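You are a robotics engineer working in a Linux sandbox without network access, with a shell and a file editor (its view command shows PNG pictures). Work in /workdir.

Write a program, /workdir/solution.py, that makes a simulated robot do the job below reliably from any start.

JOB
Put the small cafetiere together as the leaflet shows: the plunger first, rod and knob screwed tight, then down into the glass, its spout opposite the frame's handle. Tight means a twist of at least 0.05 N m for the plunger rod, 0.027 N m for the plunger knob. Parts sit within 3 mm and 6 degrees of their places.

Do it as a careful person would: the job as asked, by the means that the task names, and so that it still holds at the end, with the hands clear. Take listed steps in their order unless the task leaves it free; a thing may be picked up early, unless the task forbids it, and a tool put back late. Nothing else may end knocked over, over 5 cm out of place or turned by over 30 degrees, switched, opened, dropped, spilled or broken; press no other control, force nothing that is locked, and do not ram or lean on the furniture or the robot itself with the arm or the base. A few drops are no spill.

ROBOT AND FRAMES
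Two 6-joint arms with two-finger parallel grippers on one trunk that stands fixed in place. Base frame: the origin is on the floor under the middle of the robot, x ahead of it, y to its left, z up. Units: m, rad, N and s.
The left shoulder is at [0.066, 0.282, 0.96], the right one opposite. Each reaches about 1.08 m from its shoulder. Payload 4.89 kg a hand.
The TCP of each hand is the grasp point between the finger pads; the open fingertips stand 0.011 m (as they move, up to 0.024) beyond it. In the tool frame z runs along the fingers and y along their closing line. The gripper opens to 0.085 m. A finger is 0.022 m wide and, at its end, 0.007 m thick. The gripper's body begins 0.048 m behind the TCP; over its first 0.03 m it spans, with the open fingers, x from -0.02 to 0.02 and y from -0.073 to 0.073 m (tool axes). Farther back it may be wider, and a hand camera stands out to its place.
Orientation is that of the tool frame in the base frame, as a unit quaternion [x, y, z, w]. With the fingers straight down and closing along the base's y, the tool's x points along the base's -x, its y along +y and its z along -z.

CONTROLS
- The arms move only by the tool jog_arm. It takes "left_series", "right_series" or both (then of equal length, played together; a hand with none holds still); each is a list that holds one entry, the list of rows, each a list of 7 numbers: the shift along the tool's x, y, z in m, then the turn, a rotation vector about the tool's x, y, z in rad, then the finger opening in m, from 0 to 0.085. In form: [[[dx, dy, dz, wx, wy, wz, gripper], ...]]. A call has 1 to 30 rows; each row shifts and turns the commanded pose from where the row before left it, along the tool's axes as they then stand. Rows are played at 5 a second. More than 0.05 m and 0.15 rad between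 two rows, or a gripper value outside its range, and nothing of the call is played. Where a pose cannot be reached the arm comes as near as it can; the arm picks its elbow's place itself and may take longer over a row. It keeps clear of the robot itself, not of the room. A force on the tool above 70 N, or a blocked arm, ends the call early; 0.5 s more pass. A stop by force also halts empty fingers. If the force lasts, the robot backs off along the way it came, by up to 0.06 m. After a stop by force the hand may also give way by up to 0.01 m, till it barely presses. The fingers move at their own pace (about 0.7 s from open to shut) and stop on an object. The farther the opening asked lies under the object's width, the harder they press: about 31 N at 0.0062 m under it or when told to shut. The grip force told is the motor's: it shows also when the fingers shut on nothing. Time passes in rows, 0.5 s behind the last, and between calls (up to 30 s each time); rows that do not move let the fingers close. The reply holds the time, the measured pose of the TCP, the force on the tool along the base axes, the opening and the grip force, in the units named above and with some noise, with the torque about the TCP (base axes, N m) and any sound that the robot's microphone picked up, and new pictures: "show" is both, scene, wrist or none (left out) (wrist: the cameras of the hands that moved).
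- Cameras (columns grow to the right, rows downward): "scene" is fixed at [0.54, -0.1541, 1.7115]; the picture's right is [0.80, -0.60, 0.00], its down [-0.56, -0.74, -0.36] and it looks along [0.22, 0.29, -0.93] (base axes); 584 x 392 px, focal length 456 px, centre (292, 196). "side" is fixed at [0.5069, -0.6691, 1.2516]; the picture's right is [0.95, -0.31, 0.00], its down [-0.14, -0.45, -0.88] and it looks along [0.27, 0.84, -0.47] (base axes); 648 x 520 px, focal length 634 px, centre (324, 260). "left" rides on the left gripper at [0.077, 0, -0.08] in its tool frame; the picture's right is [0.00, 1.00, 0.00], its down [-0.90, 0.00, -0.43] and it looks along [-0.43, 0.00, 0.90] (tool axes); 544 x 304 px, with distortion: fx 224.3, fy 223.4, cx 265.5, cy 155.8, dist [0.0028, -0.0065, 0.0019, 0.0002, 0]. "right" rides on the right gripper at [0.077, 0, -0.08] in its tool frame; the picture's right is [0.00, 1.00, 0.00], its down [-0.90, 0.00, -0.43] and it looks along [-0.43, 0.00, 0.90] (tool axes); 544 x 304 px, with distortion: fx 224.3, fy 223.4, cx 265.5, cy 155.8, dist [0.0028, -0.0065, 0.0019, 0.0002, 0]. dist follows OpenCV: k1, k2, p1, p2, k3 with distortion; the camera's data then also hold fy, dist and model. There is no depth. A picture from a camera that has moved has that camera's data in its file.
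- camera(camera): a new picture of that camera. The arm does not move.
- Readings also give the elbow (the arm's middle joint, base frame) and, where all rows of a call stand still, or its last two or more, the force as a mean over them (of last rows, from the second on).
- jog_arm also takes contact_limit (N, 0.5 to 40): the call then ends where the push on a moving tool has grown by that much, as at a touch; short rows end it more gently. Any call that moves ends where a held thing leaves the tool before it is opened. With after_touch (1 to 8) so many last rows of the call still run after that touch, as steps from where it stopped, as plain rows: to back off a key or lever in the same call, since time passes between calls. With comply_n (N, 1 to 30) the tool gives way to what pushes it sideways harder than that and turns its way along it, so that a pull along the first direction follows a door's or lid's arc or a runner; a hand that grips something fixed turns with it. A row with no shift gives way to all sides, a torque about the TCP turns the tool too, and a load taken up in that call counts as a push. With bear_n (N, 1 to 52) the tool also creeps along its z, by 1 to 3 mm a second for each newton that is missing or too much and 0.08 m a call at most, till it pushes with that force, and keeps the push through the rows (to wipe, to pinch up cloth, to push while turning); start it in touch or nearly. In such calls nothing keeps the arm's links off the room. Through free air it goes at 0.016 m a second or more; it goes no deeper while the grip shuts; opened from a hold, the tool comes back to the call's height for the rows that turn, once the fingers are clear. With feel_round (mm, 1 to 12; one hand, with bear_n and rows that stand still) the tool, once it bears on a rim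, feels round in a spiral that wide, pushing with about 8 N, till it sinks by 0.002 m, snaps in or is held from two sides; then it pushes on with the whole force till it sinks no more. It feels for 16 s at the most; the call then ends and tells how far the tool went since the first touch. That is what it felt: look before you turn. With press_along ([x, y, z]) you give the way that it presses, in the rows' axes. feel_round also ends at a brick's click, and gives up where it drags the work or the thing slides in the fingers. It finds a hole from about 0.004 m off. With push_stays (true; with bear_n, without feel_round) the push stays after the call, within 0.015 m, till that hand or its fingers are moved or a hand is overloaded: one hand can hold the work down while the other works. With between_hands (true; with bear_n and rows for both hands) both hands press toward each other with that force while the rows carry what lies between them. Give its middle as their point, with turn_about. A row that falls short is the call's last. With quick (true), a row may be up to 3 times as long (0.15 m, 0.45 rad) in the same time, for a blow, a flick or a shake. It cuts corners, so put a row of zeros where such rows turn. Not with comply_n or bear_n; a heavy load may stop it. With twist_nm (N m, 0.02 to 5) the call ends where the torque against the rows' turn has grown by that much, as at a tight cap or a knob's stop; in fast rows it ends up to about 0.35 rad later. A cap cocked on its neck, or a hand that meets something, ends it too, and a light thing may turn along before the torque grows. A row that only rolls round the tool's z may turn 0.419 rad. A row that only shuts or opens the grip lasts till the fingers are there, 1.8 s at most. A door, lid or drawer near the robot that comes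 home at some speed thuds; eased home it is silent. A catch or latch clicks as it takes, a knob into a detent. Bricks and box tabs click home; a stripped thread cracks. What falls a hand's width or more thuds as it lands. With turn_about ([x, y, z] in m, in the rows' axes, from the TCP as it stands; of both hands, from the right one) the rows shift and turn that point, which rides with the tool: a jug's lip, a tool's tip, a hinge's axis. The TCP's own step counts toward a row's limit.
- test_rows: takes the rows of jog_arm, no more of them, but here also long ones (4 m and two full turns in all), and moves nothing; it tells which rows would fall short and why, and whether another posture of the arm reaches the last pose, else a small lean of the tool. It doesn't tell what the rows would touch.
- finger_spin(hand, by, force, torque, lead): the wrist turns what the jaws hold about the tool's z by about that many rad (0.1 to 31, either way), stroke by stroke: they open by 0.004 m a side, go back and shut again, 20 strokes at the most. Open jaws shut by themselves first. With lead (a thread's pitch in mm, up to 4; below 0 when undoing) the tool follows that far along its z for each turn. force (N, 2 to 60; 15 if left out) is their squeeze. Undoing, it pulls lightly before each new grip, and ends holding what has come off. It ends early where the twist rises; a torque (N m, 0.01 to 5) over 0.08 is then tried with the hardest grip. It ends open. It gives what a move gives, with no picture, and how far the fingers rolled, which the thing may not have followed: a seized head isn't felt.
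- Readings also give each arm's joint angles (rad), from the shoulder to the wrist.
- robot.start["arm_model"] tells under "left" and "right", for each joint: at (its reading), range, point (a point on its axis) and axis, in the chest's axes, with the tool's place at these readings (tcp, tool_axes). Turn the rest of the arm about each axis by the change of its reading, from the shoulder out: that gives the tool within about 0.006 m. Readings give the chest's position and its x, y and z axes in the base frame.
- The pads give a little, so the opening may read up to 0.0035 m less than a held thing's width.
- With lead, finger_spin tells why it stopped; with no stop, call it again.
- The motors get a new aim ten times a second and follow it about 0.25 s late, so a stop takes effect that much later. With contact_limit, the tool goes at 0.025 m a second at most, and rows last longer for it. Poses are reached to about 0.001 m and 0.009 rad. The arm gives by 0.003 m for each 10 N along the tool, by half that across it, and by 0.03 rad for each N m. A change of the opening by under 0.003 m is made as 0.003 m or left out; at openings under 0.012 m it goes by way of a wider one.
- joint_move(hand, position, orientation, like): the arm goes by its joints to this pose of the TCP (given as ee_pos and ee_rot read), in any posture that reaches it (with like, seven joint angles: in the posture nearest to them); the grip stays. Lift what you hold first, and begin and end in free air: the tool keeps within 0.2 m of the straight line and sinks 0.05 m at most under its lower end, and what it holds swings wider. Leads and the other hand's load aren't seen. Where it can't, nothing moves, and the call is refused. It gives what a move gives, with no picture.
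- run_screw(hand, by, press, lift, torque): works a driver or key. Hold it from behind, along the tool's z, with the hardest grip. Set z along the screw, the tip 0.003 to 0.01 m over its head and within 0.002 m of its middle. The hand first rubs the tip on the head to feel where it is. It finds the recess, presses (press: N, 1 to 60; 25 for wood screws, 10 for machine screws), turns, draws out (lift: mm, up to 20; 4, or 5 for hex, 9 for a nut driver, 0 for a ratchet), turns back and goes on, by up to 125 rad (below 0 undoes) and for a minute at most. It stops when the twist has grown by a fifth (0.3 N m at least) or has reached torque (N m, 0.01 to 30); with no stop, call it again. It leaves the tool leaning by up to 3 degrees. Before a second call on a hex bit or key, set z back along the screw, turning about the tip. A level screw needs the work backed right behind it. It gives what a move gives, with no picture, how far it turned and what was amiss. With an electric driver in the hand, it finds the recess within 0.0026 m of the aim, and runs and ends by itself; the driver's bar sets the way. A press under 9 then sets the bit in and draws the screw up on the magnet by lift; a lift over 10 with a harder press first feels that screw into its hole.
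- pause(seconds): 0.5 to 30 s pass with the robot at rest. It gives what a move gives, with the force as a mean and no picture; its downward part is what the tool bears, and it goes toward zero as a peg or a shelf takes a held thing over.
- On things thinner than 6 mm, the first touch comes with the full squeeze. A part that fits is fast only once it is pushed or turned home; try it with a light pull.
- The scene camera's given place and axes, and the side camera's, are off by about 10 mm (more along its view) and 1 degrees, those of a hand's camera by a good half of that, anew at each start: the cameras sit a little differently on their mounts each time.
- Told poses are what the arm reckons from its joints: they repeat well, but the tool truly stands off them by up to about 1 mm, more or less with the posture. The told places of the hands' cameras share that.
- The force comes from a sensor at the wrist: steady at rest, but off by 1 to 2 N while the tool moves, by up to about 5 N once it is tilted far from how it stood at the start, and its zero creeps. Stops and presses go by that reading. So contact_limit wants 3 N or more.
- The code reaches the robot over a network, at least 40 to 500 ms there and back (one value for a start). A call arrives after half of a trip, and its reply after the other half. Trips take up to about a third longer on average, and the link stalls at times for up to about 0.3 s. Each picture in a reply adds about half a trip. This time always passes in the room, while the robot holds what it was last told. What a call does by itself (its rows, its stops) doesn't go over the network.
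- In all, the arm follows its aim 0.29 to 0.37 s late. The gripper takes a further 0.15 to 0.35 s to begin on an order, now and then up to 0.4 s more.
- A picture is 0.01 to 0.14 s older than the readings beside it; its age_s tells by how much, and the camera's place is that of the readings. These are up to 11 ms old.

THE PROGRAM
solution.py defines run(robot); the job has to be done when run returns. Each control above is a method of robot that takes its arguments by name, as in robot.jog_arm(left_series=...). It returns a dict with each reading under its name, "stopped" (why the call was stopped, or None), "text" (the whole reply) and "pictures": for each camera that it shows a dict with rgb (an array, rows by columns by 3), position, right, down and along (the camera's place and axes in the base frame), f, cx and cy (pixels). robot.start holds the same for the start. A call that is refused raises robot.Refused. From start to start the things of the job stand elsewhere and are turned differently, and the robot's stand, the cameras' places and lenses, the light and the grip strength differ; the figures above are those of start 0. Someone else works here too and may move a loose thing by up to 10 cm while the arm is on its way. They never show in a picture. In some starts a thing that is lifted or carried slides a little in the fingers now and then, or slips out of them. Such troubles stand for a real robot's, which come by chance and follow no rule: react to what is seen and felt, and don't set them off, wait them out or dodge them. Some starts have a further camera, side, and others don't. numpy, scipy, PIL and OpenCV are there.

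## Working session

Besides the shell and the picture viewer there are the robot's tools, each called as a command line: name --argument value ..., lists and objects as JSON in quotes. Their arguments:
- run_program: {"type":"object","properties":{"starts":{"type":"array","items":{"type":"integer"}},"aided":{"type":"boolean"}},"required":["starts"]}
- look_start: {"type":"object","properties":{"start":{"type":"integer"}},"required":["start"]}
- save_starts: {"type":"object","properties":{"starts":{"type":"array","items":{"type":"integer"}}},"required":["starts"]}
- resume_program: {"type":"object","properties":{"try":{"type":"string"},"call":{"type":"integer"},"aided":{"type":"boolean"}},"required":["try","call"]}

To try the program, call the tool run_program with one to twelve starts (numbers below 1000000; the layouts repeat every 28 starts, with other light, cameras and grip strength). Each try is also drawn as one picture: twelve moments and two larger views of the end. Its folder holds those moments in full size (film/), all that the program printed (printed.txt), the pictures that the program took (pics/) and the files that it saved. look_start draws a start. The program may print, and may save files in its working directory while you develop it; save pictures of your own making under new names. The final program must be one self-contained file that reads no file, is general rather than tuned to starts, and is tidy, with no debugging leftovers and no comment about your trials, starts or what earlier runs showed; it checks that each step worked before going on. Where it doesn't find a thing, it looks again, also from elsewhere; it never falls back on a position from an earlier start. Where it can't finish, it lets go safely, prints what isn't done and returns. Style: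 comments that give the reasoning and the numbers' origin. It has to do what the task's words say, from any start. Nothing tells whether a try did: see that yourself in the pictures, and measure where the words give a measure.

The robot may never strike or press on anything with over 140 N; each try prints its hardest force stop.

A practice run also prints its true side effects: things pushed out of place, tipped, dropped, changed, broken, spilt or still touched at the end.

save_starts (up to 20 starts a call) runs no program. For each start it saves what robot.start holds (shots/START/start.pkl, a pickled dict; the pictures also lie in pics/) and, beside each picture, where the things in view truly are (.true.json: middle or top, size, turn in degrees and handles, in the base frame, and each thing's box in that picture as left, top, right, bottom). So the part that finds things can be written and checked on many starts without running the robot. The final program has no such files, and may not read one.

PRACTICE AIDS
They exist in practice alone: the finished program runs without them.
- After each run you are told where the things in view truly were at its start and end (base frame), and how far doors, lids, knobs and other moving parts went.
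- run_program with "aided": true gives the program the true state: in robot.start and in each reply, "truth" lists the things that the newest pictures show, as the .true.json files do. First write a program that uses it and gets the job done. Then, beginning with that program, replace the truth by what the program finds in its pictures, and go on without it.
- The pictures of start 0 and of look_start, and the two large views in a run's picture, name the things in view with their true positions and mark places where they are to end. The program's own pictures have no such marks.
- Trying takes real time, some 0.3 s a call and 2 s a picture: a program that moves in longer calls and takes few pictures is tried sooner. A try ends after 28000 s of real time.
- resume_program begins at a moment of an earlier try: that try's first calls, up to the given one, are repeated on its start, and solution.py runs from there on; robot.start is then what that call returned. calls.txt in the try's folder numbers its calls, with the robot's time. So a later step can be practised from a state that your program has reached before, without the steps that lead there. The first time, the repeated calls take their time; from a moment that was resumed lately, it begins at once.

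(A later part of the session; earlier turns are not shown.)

View /workdir/runs/035_start239/film.png

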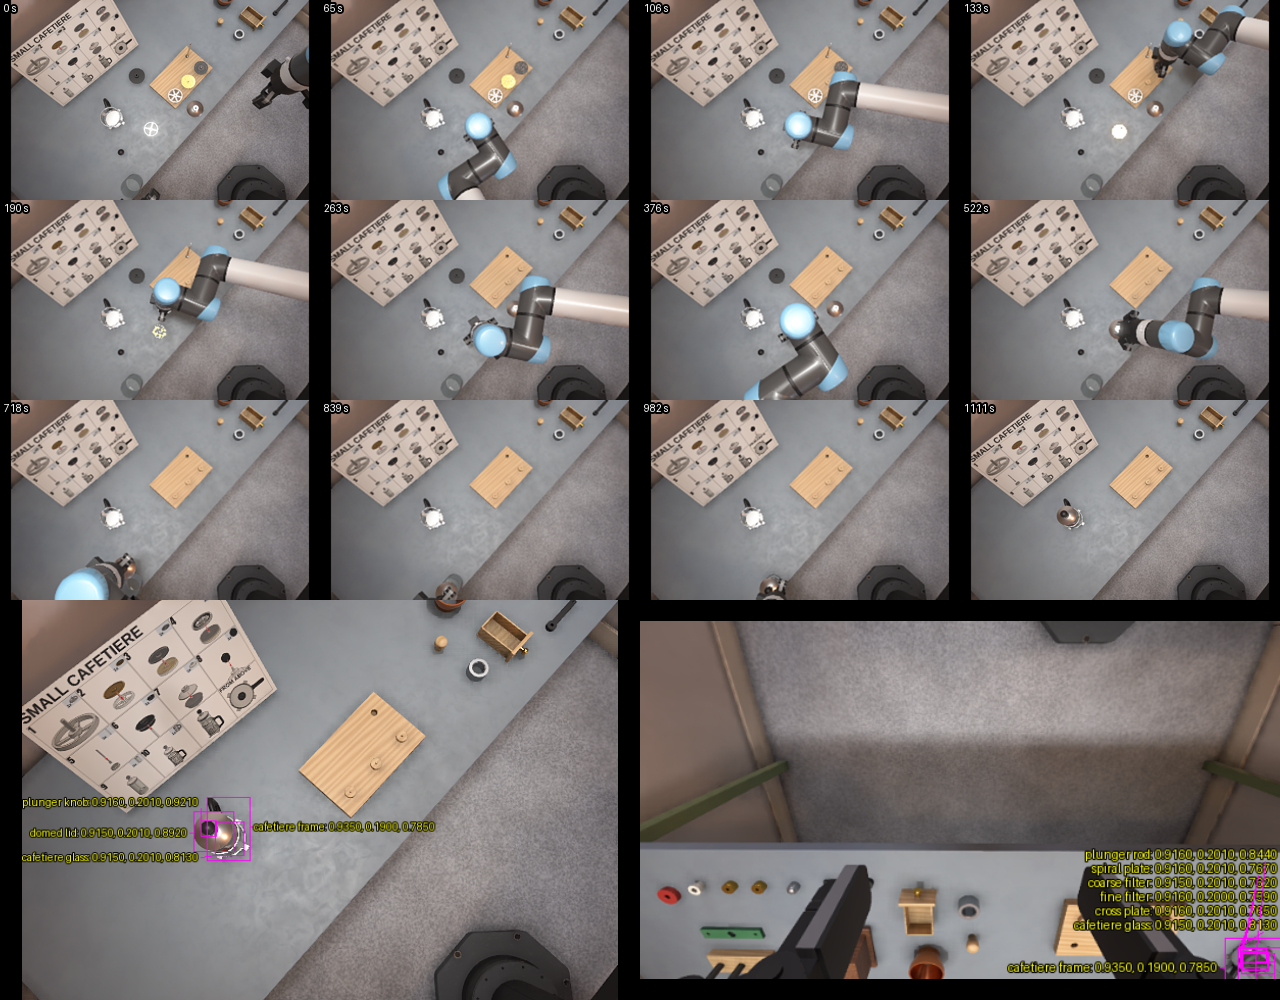

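```bash
cd /workdir && cmp solution.py keep/final_035.py && echo same && wc -l solution.py && python -m py_compile solution.py && echo compiles && grep -n -i -E "open\(|pickle|truth|\.json|imwrite|DEV|start [0-9]|trial" solution.py | head -20; ls runs | tail -15
```

```text
same
1872 solution.py
compiles
033_start226
033_start227
034_start220
035_start228
035_start229
035_start230
035_start231
035_start232
035_start233
035_start234
035_start235
035_start236
035_start237
035_start238
035_start239
```

```bash
cd /workdir && cat runs/035_start239/printed.txt | head -60; echo ----; wc -l runs/035_start239/calls.txt; for s in 234 235 237; do echo "== $s"; cat runs/035_start$s/printed.txt | head -30; done
```

```text
Could not yet lower the plunger into the glass: the cross plate does not go on.
The cafetiere is together.
----
492 runs/035_start239/calls.txt
== 234
Could not yet put the lid strainer on: the left hand did not get where it was sent (stopped in row 4 (left hand): the held thing left the tool; the commanded pose is now the measured one).
The cafetiere is together.
== 235
Could not yet put the spiral plate on: the cafetiere glass is not where it was.
The cafetiere is together.
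== 237
Could not yet put the lid strainer on: the fingers shut to 0.0000 m at the lid strainer, which is 0.0187 m wide.
The cafetiere is together.
```

```bash
cd /workdir && ls runs/035_start239 runs/035_start239/film | head -50; grep -n "does not go on" solution.py; sed -n 300,492p runs/035_start239/calls.txt | cut -c1-170 | awk 'NR<=200' | grep -n -i -E "bear|feel|stop|contact" | head -50
```

```text
runs/035_start239:
calls.txt
film
film.png
pics
printed.txt
solution.py

runs/035_start239/film:
00_0s.png
01_65s.png
02_106s.png
03_133s.png
04_190s.png
05_263s.png
06_376s.png
07_522s.png
08_718s.png
09_839s.png
10_982s.png
11_1111s.png
1645:        raise Trouble(f"the {name} does not go on")
```

```bash
cd /workdir && grep -n -E "^def |^class |^    def " solution.py | sed -n 1,200p | cut -c1-110
```

```text
27:class Trouble(Exception):
31:def turn(vector):
35:def rotvec(matrix):
39:def wrap(angle):
43:def unit(vector):
47:def tipped(axis):
53:def level(point, z):
57:def apart(a, b):
64:class Shape:
71:    def __init__(self, profile, rings=(), hollow=False):
77:    def outline(self, eye, step):
117:    def carrying(self, part, z):
125:    def skin(self):
166:def built(parts):
171:class Thing:
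175:    def __init__(self, name, foot, axis=UP, bearing=None, shape=None):
180:    def moved(self, foot, axis=None):
183:    def facing(self, bearing):
186:    def twisted(self, twist):
192:    def handled(self):
196:    def handle(self, eye):
208:    def lean(self):
213:    def top(self):
217:    def bottom(self):
220:    def columns(self):
232:    def world(self, points):
238:def fingertip(opening):
244:def pad_edges(opening):
257:def gripper_blocks(opening):
263:    def block(*ends):
280:class View:
284:    def __init__(self, picture, arm):
297:    def aim(self):
306:    def hide(self, points):
311:    def without(self, points):
318:    def project(self, points):
330:    def sample(image, pixels):
336:    def colours(self, points):
341:    def outline(self, thing):
356:    def share(self, thing, shift):
360:    def trace(self, points, tangents):
364:    def pads(self):
368:    def edge_strength(self, pixels, normals):
378:    def edges(self, outline, reach, strongest=False):
397:def twist_rates(points, rates, pivot):
402:def trust(offsets, weights, reach):
407:def fit(thing, views, freedom=None, reaches=(4, 3, 2, 1.5, 1.5)):
427:def locate(thing, views, spread):
451:def calibrate(views):
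485:def on_grid(image, points):
491:def distance_from(point):
496:def distance_to(mask):
501:def largest(mask):
506:def in_box(places, angle):
513:def tint(view, points):
524:class Survey:
528:    def __init__(self, views):
532:    def edge_field(self, z):
546:    def posts(self):
557:    def match(self, thing):
572:    def front_edge(self):
581:def surface(thing, views):
601:def mark(thing, views):
627:def with_handle(frame, views):
634:def under_lid(glass, view):
640:def by_its_wall(foot, views):
646:def in_front(view, thing, bearing):
653:def spout_bearing(glass, view):
661:def handle_bearing(frame, glass, view):
672:def likeness(thing, views):
698:class Bench:
701:    def __init__(self):
706:    def chart(self, survey):
730:    def usual_lies(self, name, shape, lift):
737:    def odd_lies(self, name, tilt):
749:    def likeliest(lies, survey, allowed, count):
761:    def find(self, name, shape, survey, others, area, lift, carried, least):
783:    def columns(self, ignore=()):
786:    def mark_strange(self):
794:    def clearance(self, points, ignore=()):
817:class Pose:
820:    def __init__(self, tcp, tool):
823:    def shifted(self, shift):
826:    def swung(self, pivot, angle):
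831:    def world(self, points):
835:def tool_axes(heading, pitch=0.0, bank=0.0):
841:def gripper_points(opening):
856:class Hold:
860:    def __init__(self, thing, foot, axis, slack):
864:    def pose(self, foot, heading, axis=UP):
869:    def part(self, pose):
872:    def skin(self):
878:class Arm:
881:    def __init__(self, robot, name):
893:    def read(self, reply):
899:    def view(self, reply=None):
906:    def preview(self):
913:    def posture(self, pose):
930:    def reaches(self, *poses):
933:    def upright(self, tcp, roll):
937:    def height(self, pose):
941:    def line(self, start, end, speed=0.045, pivot=np.zeros(3)):
959:    def rolls(start, angle):
963:    def rows(self, steps):
980:    def play(self, steps, **options):
990:    def go(self, *goals, **way):
1006:    def settle(self, goal):
1013:    def lower(self, depth, speed=0.0015, limit=3.5):
1018:    def press(self, force, zero):
1027:    def ease(self):
1031:    def swing(self, pivot, angle, step, **options):
1046:class Grip:
1051:    def __init__(self, low, width, wide, pitches, deep=0):
1056:    def hold(self, thing, pitch):
1088:class Planner:
1091:    def __init__(self, arms, bench):
1095:    def room(self, arm, pose, opening, ignore=(), load=None):
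1108:    def above(self, pose, height, load=None):
1113:    def aloft(self, pose, load=None):
1118:    def costs(self, arm, hold, grip, place, ignore, swing=0.0, load=None):
1131:    def transfer(self, thing, grip, target, onto=None, swing=0.0):
1164:    def way(self, arm, start, goal, load=None):
1178:    def route(self, arm, goal):
1185:    def viewpoint(self, arm, pose, thing):
1204:    def free_spots(self, thing):
1243:class Job:
1244:    def __init__(self, robot):
1255:    def things(self):
1259:    def framed(self):
1262:    def shape(self, name):
1268:    def grip(self, name):
1278:    def tour(self, nudge):
1296:    def find(self, survey):
1320:    def survey(self):
1346:    def adopt(self, found, views):
1361:    def measure(self, name, views, spread):
1376:    def look(self, arm, name, spread):
1384:    def face(self, name, angle=0.0):
1399:    def refine(self, name, bearing):
1405:    def spout_miss(self):
1422:    def look_round(self, view, name):
1431:    def sits(self, name, things, views):
1440:    def check_hold(self, arm):
1447:    def park(self, arm):
1452:    def hover(self, arm, pose, thing):
1458:    def visit(self, arm, name, pose_at):
1473:    def grasp(self, arm, hold, heading, grip):
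1496:    def lift(self, move, grip):
1510:    def hoist(self, arm):
1519:    def shift(self, name, spots):
1534:    def helps(self, name, spot, wish):
1541:    def plan(self, name, grip, onto, height=0.0, swing=0.0):
1563:    def take(self, name, onto, height, swing=0.0):
1571:    def release(self, arm):
1577:    def put_down(self, arm, pose):
1584:    def let_go(self):
1595:    def offer(self, arm, heading, onto, mouth=0.0):
1612:    def touch(self, arm, heading, aim, clear, depth):
1623:    def peck(self, arm, heading, meeting, depth, spacing=0.001, threaded=False):
1647:    def sink(self, arm, floor):
1655:    def draw_back(self, arm, name):
1662:    def leave_on(self, arm, onto):
1676:    def place_cross(self):
1688:    def slide_on(self, name):
1707:    def start_thread(self, name):
1718:    def run_down(self, name):
1738:    def screw(self, name):
1761:    def plunge(self):
1769:    def right_plunger(self, arm, hold, heading, knob):
1784:    def seat_lids(self):
1802:    def frame_glass(self):
1829:    def steps(self):
1844:    def work(self):
1863:def run(robot):
```

```bash
cd /workdir && sed -n 1590,1872p solution.py
```

```text
                self.things[arm.hold.thing.name] = arm.hold.thing.moved(level(arm.pose.tcp, TABLE))
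            arm.hold = None
            if arm.gap < arm.opening - 0.002:
                arm.go(arm.ease(), min(arm.opening + 0.012, 0.085))

    def offer(self, arm, heading, onto, mouth=0.0):
        """Bring the held part close over another one; its hole begins mouth above its foot.
        Returns where its foot is when the two first meet."""
        def meeting(base):
            return level(base.foot, base.top - mouth)

        hold, point = arm.hold, meeting(self.visit(arm, onto, lambda t: arm.hold.pose(meeting(t), heading)))
        if arm.lower(arm.height(arm.told) - point[2] - 0.007, speed=0.003, limit=5):
            self.check_hold(arm)
            slid = arm.height(arm.pose) - point[2]             # they met early, so it has slid in the fingers
            if slid > hold.slack + 0.012:
                raise Trouble(f"the {hold.thing.name} met something on its way down")
            hold.foot, hold.slack = hold.foot - slid * hold.axis, max(hold.slack - slid, 0)
            hold.origin = hold.origin.shifted(slid * UP)
            arm.go(arm.told.shifted(0.009 * UP))
        return point

    def touch(self, arm, heading, aim, clear, depth):
        """Bring the held part clear over the aim, and feel it down until it touches or is depth
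        under it. Returns how far under the aim it got, and whether it touched."""
        if (rise := aim[2] + clear - arm.height(arm.told)) > 0.003:
            arm.go(arm.told.shifted(rise * UP), speed=0.02)
        arm.settle(arm.hold.pose(aim + UP * clear, heading))
        touched = arm.lower(arm.height(arm.pose) - aim[2] + depth)
        if arm.opening < arm.hold.width - 0.002:
            self.check_hold(arm)
        return aim[2] - arm.height(arm.pose), touched

    def peck(self, arm, heading, meeting, depth, spacing=0.001, threaded=False):
        """Feel the held part down by depth past the meeting point, trying round it while it lands on top.
        If it has slid a little in the fingers, a spot that is clearly deeper than another counts as well.
        A threaded part must be stopped at that depth. Returns the meeting point at which it went on."""
        name, sunk = arm.hold.thing.name, {}
        for offset in [*PECKS, None]:
            if sunk and max(sunk.values()) > min(sunk.values()) + 0.6 * depth or offset is None:
                offset = max(sunk, key=sunk.get)
            aim = meeting + spacing * np.array([*offset, 0])
            clear = 0.007 - min([0, *sunk.values()])           # enough to get a threaded part off its post again
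            sunk[offset], touched = self.touch(arm, heading, aim, clear, depth + 0.0045 * threaded)
            if threaded and not touched and sunk[offset] > depth + 0.003:
                raise Trouble(f"the {name} went down beside its thread")
            if sunk[offset] > min(depth - 0.0017, min(sunk.values()) + 0.6 * depth):
                return aim
            # Perhaps it had slid, and is on after all. Then the thread has caught and the plunger comes
            # along, so it is stopped at the same height even 18 mm aside, where it would be in the air.
            aside = aim + 0.018 * unit(np.cross(arm.told.tool[:, 1], UP))
            span = 0.007 - min(sunk[offset], 0), sunk[offset] + 0.003
            if threaded and self.touch(arm, heading, aside, *span)[0] < sunk[offset] + 0.0015:
                self.touch(arm, heading, aim, *span)
                return aim
        raise Trouble(f"the {name} does not go on")

    def sink(self, arm, floor):
        """Lower the held part, which its post or shell guides, to this height. Returns how far it stays over it."""
        for limit in (5, 9):               # it may rub a little on its way
            if arm.height(arm.pose) > floor + 0.008:
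                arm.lower(arm.height(arm.pose) - floor - 0.007, speed=0.005, limit=limit)
        arm.lower(arm.height(arm.pose) - floor + 0.002)
        return arm.height(arm.pose) - floor

    def draw_back(self, arm, name):
        """Draw the open hand up and see that the part stands as it should. Returns the view."""
        thing = self.things[name]
        over = self.planner.above(arm.told, thing.top + 0.03)
        arm.go(over, self.planner.viewpoint(arm, over, thing), speed=0.03)
        return self.look(arm, name, 0.006)

    def leave_on(self, arm, onto):
        """Let the held part go, and see that it sits in its place."""
        name = arm.hold.thing.name
        self.things[name] = self.release(arm)
        self.things[onto].shape = FILLED if onto == GLASS else built([*self.fitted, name])
        view = self.draw_back(arm, onto)
        if not self.sits(name, self.things, [view]):
            raise Trouble(f"the {name} is not in its place")
        self.fitted.append(name)
        self.unsure = None
        del self.things[name]

    # ------------------------------------------------------------ the steps

    def place_cross(self):
        """The plunger is built on the cross plate, so that must lie where the hands can work, best
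        where a hand will later get at the rod's socket."""
        def socket():
            stack = Thing(CROSS, self.things[CROSS].foot, shape=built([FINE, COARSE, SPIRAL, ROD]))
            return self.planner.transfer(stack, SOCKET, stack, swing=SWING)

        spots = self.planner.free_spots(self.things[CROSS])
        if not self.shift(CROSS, itertools.chain((spot for spot in spots if self.helps(CROSS, spot, socket)), spots)):
            self.plan(CROSS, self.grip(CROSS), CROSS)          # makes room round it, for the next try
            raise Trouble("the cross plate cannot be laid out")

    def slide_on(self, name):
        """Put a disc on the stud, or a lid on the rod."""
        arm, _, heading = self.take(name, CROSS, SEATS[name] + 0.005)
        meeting = self.offer(arm, heading, CROSS, 0.010 if name == DOME else 0)      # the dome is hollow
        stack = self.things[CROSS]
        seat = stack.foot[2] + SEATS[name]
        if GRIPS[name] is DISC:
            # The fingertips stand 4 mm under a disc, so it is let go 5 mm over its seat.
            self.peck(arm, heading, meeting, meeting[2] - seat - 0.005)
        else:
            meeting = self.peck(arm, heading, meeting, 0.006)
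            self.peck(arm, heading, meeting - 0.012 * UP, 0.008, spacing=0.0005)     # the shoulder under the thread
            # Where the rod would meet the palm, the lid is let go with 55 mm of it through the hub.
            floor = seat + 0.003 if arm.hold.axis[0] < -0.5 else stack.top - 0.053 - SHAPES[name].height
            if (over := self.sink(arm, floor)) > 0.03:         # the strainer's hub may catch on that shoulder too
                self.peck(arm, heading, level(meeting, floor + over), 0.008, spacing=0.0005)
                self.sink(arm, floor)
        self.leave_on(arm, CROSS)

    def start_thread(self, name):
        """Set the rod on the stud or the knob on the rod, and give it a first turn so that it stands."""
        arm, _, heading = self.take(name, CROSS, SEATS[name] + 0.005, swing=1.0)
        meeting = self.offer(arm, heading, CROSS)
        zero = arm.force[2]
        self.peck(arm, heading, meeting, 0.0042, threaded=True)        # the thread begins 4.2 mm inside either part
        arm.press(6, zero)
        arm.swing(arm.hold.part(arm.told).foot, 1.0, 0.1)
        self.turned[name] = 1.0
        self.leave_on(arm, CROSS)

    def run_down(self, name):
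        """Spin the rod or the knob down its thread, stroke by stroke. A light push keeps the plate from turning
        along; once the part has seated, the plate slips on the bench, so turns to spare do no harm.
        Returns the arm, which still grips, and the force sensor's zero."""
        grip = GRIPS[name]
        upright = Grip(1000 * (SEATS[name] + grip.low) + 5, 1000 * grip.width, 1000 * grip.wide, (0,))
        arm, hold, heading, _ = self.plan(CROSS, upright, CROSS, swing=2 * ROLL - 3 * HEADINGS[1])
        zero = self.grasp(arm, hold, heading, upright)
        goal = max(THREAD, self.turned[name] + 9)
        while self.turned[name] < goal:
            pushed, stroke = arm.told.shifted(-0.004 * UP), ROLL - arm.posture(arm.told)[2]
            if stopped := arm.play(arm.rolls(pushed, -stroke)):
                raise Trouble(f"the hand was stopped ({stopped})")
            self.turned[name] += stroke
            back = 2 * ROLL if self.turned[name] < goal else ROLL
            arm.play([arm.ease(), grip.width + 0.008, *arm.rolls(arm.ease(), back)[1:], 0.0])
            if abs(arm.opening - hold.width) > 0.003:
                raise Trouble(f"the {name} is no longer between the fingers")
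        return arm, zero

    def screw(self, name):
        """Run the rod or the knob down, then turn slowly until the wrist feels the twist, and a little on. The push
        holds the plate by about 0.008 N m for each N; beyond that it slips, so no thread can be stripped."""
        arm, zero = self.run_down(name)
        pivot, grip = arm.told.tcp, GRIPS[name]
        if name == ROD:
            arm.go(grip.wide)
            self.draw_back(arm, CROSS)
            grip = SOCKET
            arm, hold, heading, _ = self.plan(CROSS, grip, CROSS, swing=SWING)
            zero = self.grasp(arm, hold, heading, grip)
            pivot = hold.part(arm.told).foot
        # The pads hold 13 to 18 N, by their squeeze, for push and twist together. On the rod's thin
        # socket the twist needs 9 N of that. The knob is wider, and a second try pushes harder too.
        force = min(4.5 + 0.22 * arm.squeeze + 2 * (name == KNOB or self.turned[name] > THREAD + 8), 13.5)
        arm.press(force, zero)
        if not arm.swing(pivot, SWING - 0.3, 0.05, twist_nm=TIGHT):
            raise Trouble(f"the {name} turns without getting tight")
        arm.press(force, zero)                 # a stop takes the push off
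        arm.swing(pivot, 0.3, 0.06)
        arm.go(arm.ease(), grip.wide)
        self.draw_back(arm, CROSS)

    def plunge(self):
        """Carry the plunger by its knob and lower it to the glass's floor; the lids stay behind on the rim."""
        arm, _, heading = self.take(CROSS, GLASS, GLASS_FLOOR)
        self.peck(arm, heading, self.offer(arm, heading, GLASS), 0.012, spacing=0.0015)
        if self.sink(arm, self.things[GLASS].foot[2] + GLASS_FLOOR) > arm.hold.slack:
            raise Trouble("the plunger sticks in the glass")
        self.leave_on(arm, GLASS)

    def right_plunger(self, arm, hold, heading, knob):
        """Take the knob as it leans, lift it off the lids and swing it upright, so that they drop into the mouth."""
        foot = self.things[GLASS].foot
        leaning = hold.pose(foot, heading, unit(knob.foot - foot))
        arm.go(*self.planner.route(arm, self.planner.aloft(leaning)))
        if arm.lower(arm.told.tcp[2] - leaning.tcp[2], speed=0.005, limit=7):
            raise Trouble("the fingers met something on their way down to the plunger's knob")
        arm.go(OVER_LID.shut)
        # The strainer's skirt has 3 mm of play in the mouth; going round by that much makes up for the errors.
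        upright = hold.pose(foot + 0.008 * UP, heading)
        circle = [upright.shifted(0.003 * turn(UP * angle)[:, 0]) for angle in HEADINGS[::4]]
        arm.go(leaning.shifted(0.008 * UP), upright, *circle, upright, speed=0.004)
        arm.lower(0.014)
        arm.go(arm.ease(), OVER_LID.wide)

    def seat_lids(self):
        """After a slip of the glass, the plunger may stand cocked in it, with the strainer's skirt on the rim."""
        for _ in range(4):
            arm, hold, heading, _ = self.plan(GLASS, OVER_LID, GLASS)
            glass, arm.gap = self.things[GLASS], OVER_LID.wide
            self.planner.tried.append((GLASS, arm, heading))
            self.hover(arm, hold.pose(glass.foot, heading), glass)
            view = arm.view()
            if (wall := by_its_wall(glass.foot, [view])).support > FOUND:      # from right above, the lid hides it
                glass.foot = wall.foot
            lid = locate(Thing(DOME, glass.foot + LID * UP), [view], 0.003)
            knob = locate(Thing(KNOB, glass.foot + 0.1665 * UP), [view], 0.04)     # askew, the lids raise it by 4 mm
            if lid.support > FOUND:
                return
            if knob.support > FOUND:
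                self.right_plunger(arm, hold, heading, knob)
        raise Trouble("the lid does not lie in its place on the glass")

    def frame_glass(self):
        """Set the glass into the frame. Where the arm cannot turn it far enough
        in one go, it takes a new grip there and turns it on."""
        if not self.framed:
            if self.tours:                     # this is a retry
                self.seat_lids()
            views = [self.face(FRAME, angle) for angle in (-2.1, 0, 2.1)]
            self.measure(FRAME, views, 0.02)
            self.things[FRAME] = with_handle(self.things[FRAME], views)
        for _ in range(6):
            miss = self.spout_miss()
            if self.framed and abs(miss) < np.radians(2.5):    # 6 are allowed, and two bearings are in it
                return
            arm, here, there = self.take(GLASS, FRAME, FRAME_FLOOR)
            there += np.clip(wrap(here + miss - there), -HEADINGS[1], HEADINGS[1])
            if self.framed:
                arm.go(arm.hold.pose(arm.hold.part(arm.told).foot, there), pivot=arm.hold.foot)
            else:
                self.peck(arm, there, self.offer(arm, there, FRAME), 0.012, spacing=0.0012)
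            if not 0 < self.sink(arm, TABLE + FRAME_FLOOR / 2) < arm.hold.slack:
                raise Trouble("the glass does not come to stand on the frame's floor")
            glass = self.release(arm)
            foot = level(glass.foot, TABLE + FRAME_FLOOR)
            self.things[GLASS] = Thing(GLASS, foot, UP, glass.bearing + there - here, FILLED)
            self.fitted, self.unsure, self.planner.tried = self.fitted + [GLASS] * (not self.framed), None, []
        raise Trouble("the spout does not come opposite the handle")

    def steps(self):
        """Each step: its text, its action, and a test of whether it has been done after all."""
        def put(name, action):
            return f"put the {name} on", lambda: action(name), lambda: name in self.fitted

        def screw(name):
            return f"screw the {name} tight", lambda: self.screw(name), lambda: False

        return [("lay the cross plate out", self.place_cross, lambda: False),
                put(FINE, self.slide_on), put(COARSE, self.slide_on), put(SPIRAL, self.slide_on),
                put(ROD, self.start_thread), screw(ROD), put(STRAINER, self.slide_on), put(DOME, self.slide_on),
                put(KNOB, self.start_thread), screw(KNOB),
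                ("lower the plunger into the glass", self.plunge, lambda: CROSS in self.fitted),
                ("set the glass into the frame, spout opposite the handle", self.frame_glass, lambda: False)]

    def work(self):
        """Go through the steps. After any trouble put down, look at everything afresh and try
        that step again, up to five times. Returns the steps that are not done."""
        steps, failures = self.steps(), 0
        while steps and failures < 5:
            text, action, done = steps[0]
            try:
                if failures or not self.things:
                    self.let_go()
                    self.survey()
                if not done():
                    action()
                steps, failures, self.tours, self.planner.tried = steps[1:], 0, 0, []
            except (Trouble, self.robot.Refused) as trouble:
                print(f"Could not yet {text}: {trouble}.")
                failures += 1
        return [text for text, _, _ in steps]


def run(robot):
    job = Job(robot)
    left = job.work()
    try:
        job.let_go()
        for arm in job.arms if job.things else ():
            job.park(arm)
    except (Trouble, robot.Refused) as trouble:
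        print(f"Could not draw the hands back: {trouble}.")
    print("Not done: " + "; ".join(left) + "." if left else "The cafetiere is together.")
```

```bash
cd /workdir && head -3 runs/035_start239/calls.txt | cut -c1-250; echo ...; sed -n 290,440p runs/035_start239/calls.txt | cut -c1-110
```

```text
1 2.2 s jog_arm
2 5.0 s jog_arm
3 7.6 s jog_arm
...
290 696.0 s jog_arm
291 698.0 s jog_arm
292 699.2 s jog_arm
293 701.7 s jog_arm
294 702.8 s jog_arm
295 705.0 s jog_arm
296 706.1 s jog_arm
297 707.6 s jog_arm
298 710.0 s jog_arm
299 711.3 s jog_arm
300 713.5 s jog_arm
301 715.2 s jog_arm
302 718.2 s jog_arm
303 719.3 s jog_arm
304 721.2 s jog_arm
305 722.4 s jog_arm
306 724.4 s jog_arm
307 725.8 s jog_arm
308 728.7 s jog_arm
309 730.0 s jog_arm
310 731.3 s jog_arm
311 733.5 s jog_arm
312 734.8 s jog_arm
313 736.1 s jog_arm
314 737.4 s jog_arm
315 739.8 s jog_arm
316 741.1 s jog_arm
317 742.5 s jog_arm
318 743.8 s jog_arm
319 746.1 s jog_arm
320 747.4 s jog_arm
321 748.7 s jog_arm
322 750.0 s jog_arm
323 752.4 s jog_arm
324 753.7 s jog_arm
325 755.0 s jog_arm
326 756.3 s jog_arm
327 758.6 s jog_arm
328 760.0 s jog_arm
329 761.3 s jog_arm
330 762.7 s jog_arm
331 764.8 s jog_arm
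332 766.2 s jog_arm
333 767.5 s jog_arm
334 768.8 s jog_arm
335 771.2 s jog_arm
336 772.5 s jog_arm
337 773.8 s jog_arm
338 775.1 s jog_arm
339 777.5 s jog_arm
340 778.8 s jog_arm
341 780.1 s jog_arm
342 781.5 s jog_arm
343 783.8 s jog_arm
344 785.4 s jog_arm
345 786.7 s jog_arm
346 788.0 s jog_arm
347 790.5 s jog_arm
348 791.8 s jog_arm
349 793.2 s jog_arm
350 794.5 s jog_arm
351 796.8 s jog_arm
352 798.2 s jog_arm
353 799.5 s jog_arm
354 800.9 s jog_arm
355 803.2 s jog_arm
356 804.5 s jog_arm
357 805.8 s jog_arm
358 807.1 s jog_arm
359 809.5 s jog_arm
360 810.8 s jog_arm
361 812.2 s jog_arm
362 813.5 s jog_arm
363 815.9 s jog_arm
364 817.2 s jog_arm
365 818.6 s jog_arm
366 819.9 s jog_arm
367 822.4 s jog_arm
368 823.7 s jog_arm
369 825.0 s jog_arm
370 826.3 s jog_arm
371 828.7 s jog_arm
372 830.0 s jog_arm
373 831.3 s jog_arm
374 832.6 s jog_arm
375 835.2 s jog_arm
376 836.5 s jog_arm
377 837.8 s jog_arm
378 839.1 s jog_arm
379 841.5 s jog_arm
380 845.2 s jog_arm
381 849.1 s jog_arm
382 851.3 s jog_arm
383 854.6 s jog_arm
384 858.3 s jog_arm
385 861.1 s jog_arm
386 863.8 s jog_arm
387 866.6 s jog_arm
388 878.8 s jog_arm
389 881.3 s jog_arm
390 882.4 s jog_arm
391 884.5 s jog_arm
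392 885.6 s jog_arm
393 887.1 s jog_arm
394 888.4 s jog_arm
395 890.7 s jog_arm
396 892.0 s jog_arm
397 893.8 s jog_arm
398 895.5 s jog_arm
399 898.5 s jog_arm
400 899.6 s jog_arm
401 901.5 s jog_arm
402 902.6 s jog_arm
403 904.7 s jog_arm
404 907.6 s jog_arm
405 908.9 s jog_arm
406 910.2 s jog_arm
407 912.6 s jog_arm
408 914.0 s jog_arm
409 915.3 s jog_arm
410 916.6 s jog_arm
411 919.0 s jog_arm
412 920.4 s jog_arm
413 921.8 s jog_arm
414 923.1 s jog_arm
415 925.5 s jog_arm
416 926.9 s jog_arm
417 928.2 s jog_arm
418 929.5 s jog_arm
419 931.9 s jog_arm
420 933.2 s jog_arm
421 934.5 s jog_arm
422 935.8 s jog_arm
423 938.0 s jog_arm
424 939.3 s jog_arm
425 940.6 s jog_arm
426 941.9 s jog_arm
427 945.4 s jog_arm
428 950.7 s jog_arm
429 953.1 s jog_arm
430 955.0 s jog_arm
431 957.0 s jog_arm
432 958.3 s jog_arm
433 961.0 s jog_arm
434 962.1 s jog_arm
435 966.6 s jog_arm
436 967.7 s jog_arm
437 974.8 s jog_arm
438 976.2 s jog_arm
439 977.3 s jog_arm
440 981.9 s jog_arm
```

```bash
cd /workdir && python -c "
from PIL import Image
import glob
fs=['07_522s','08_718s','09_839s','10_982s']
ims=[Image.open(f'runs/035_start239/film/{f}.png').convert('RGB') for f in fs]
print([i.size for i in ims])
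w,h=ims[0].size
o=Image.new('RGB',(2*w,2*h))
for k,i in enumerate(ims): o.paste(i,((k%2)*w,(k//2)*h))
o.save('/tmp/m239.png')
"; ls runs/035_start239/pics | grep png | tail -50 | tr '\n' ' '
```

```text
[(640, 400), (640, 400), (640, 400), (640, 400)]
210_left.png 213_right.png 215_right.png 224_right.png 226_right.png 241_right.png 243_right.png 245_right.png 254_right.png 256_right.png 270_right.png 273_left.png 275_left.png 284_left.png 286_left.png 299_left.png 301_left.png 303_left.png 337_left.png 339_left.png 341_left.png 349_left.png 351_left.png 433_left.png 433_right.png 434_left.png 434_right.png 435_left.png 435_right.png 436_left.png 436_right.png 439_left.png 442_left.png 450_left.png 452_left.png 483_left.png 485_left.png 487_left.png 490_left.png 493_left.png 496_right.png 498_right.png 508_right.png 510_right.png 523_left.png 525_left.png 528_left.png 530_left.png 543_left.png 545_left.png 
```

View /tmp/m239.png

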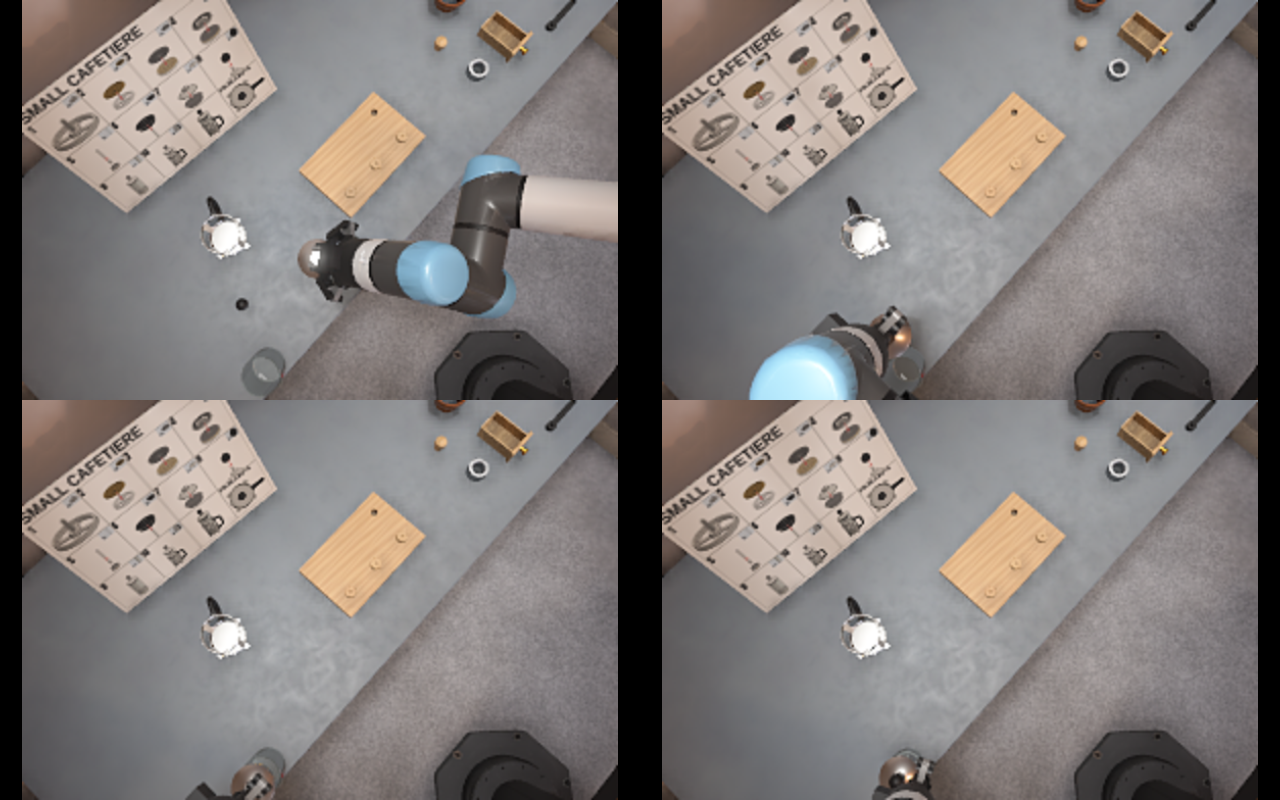

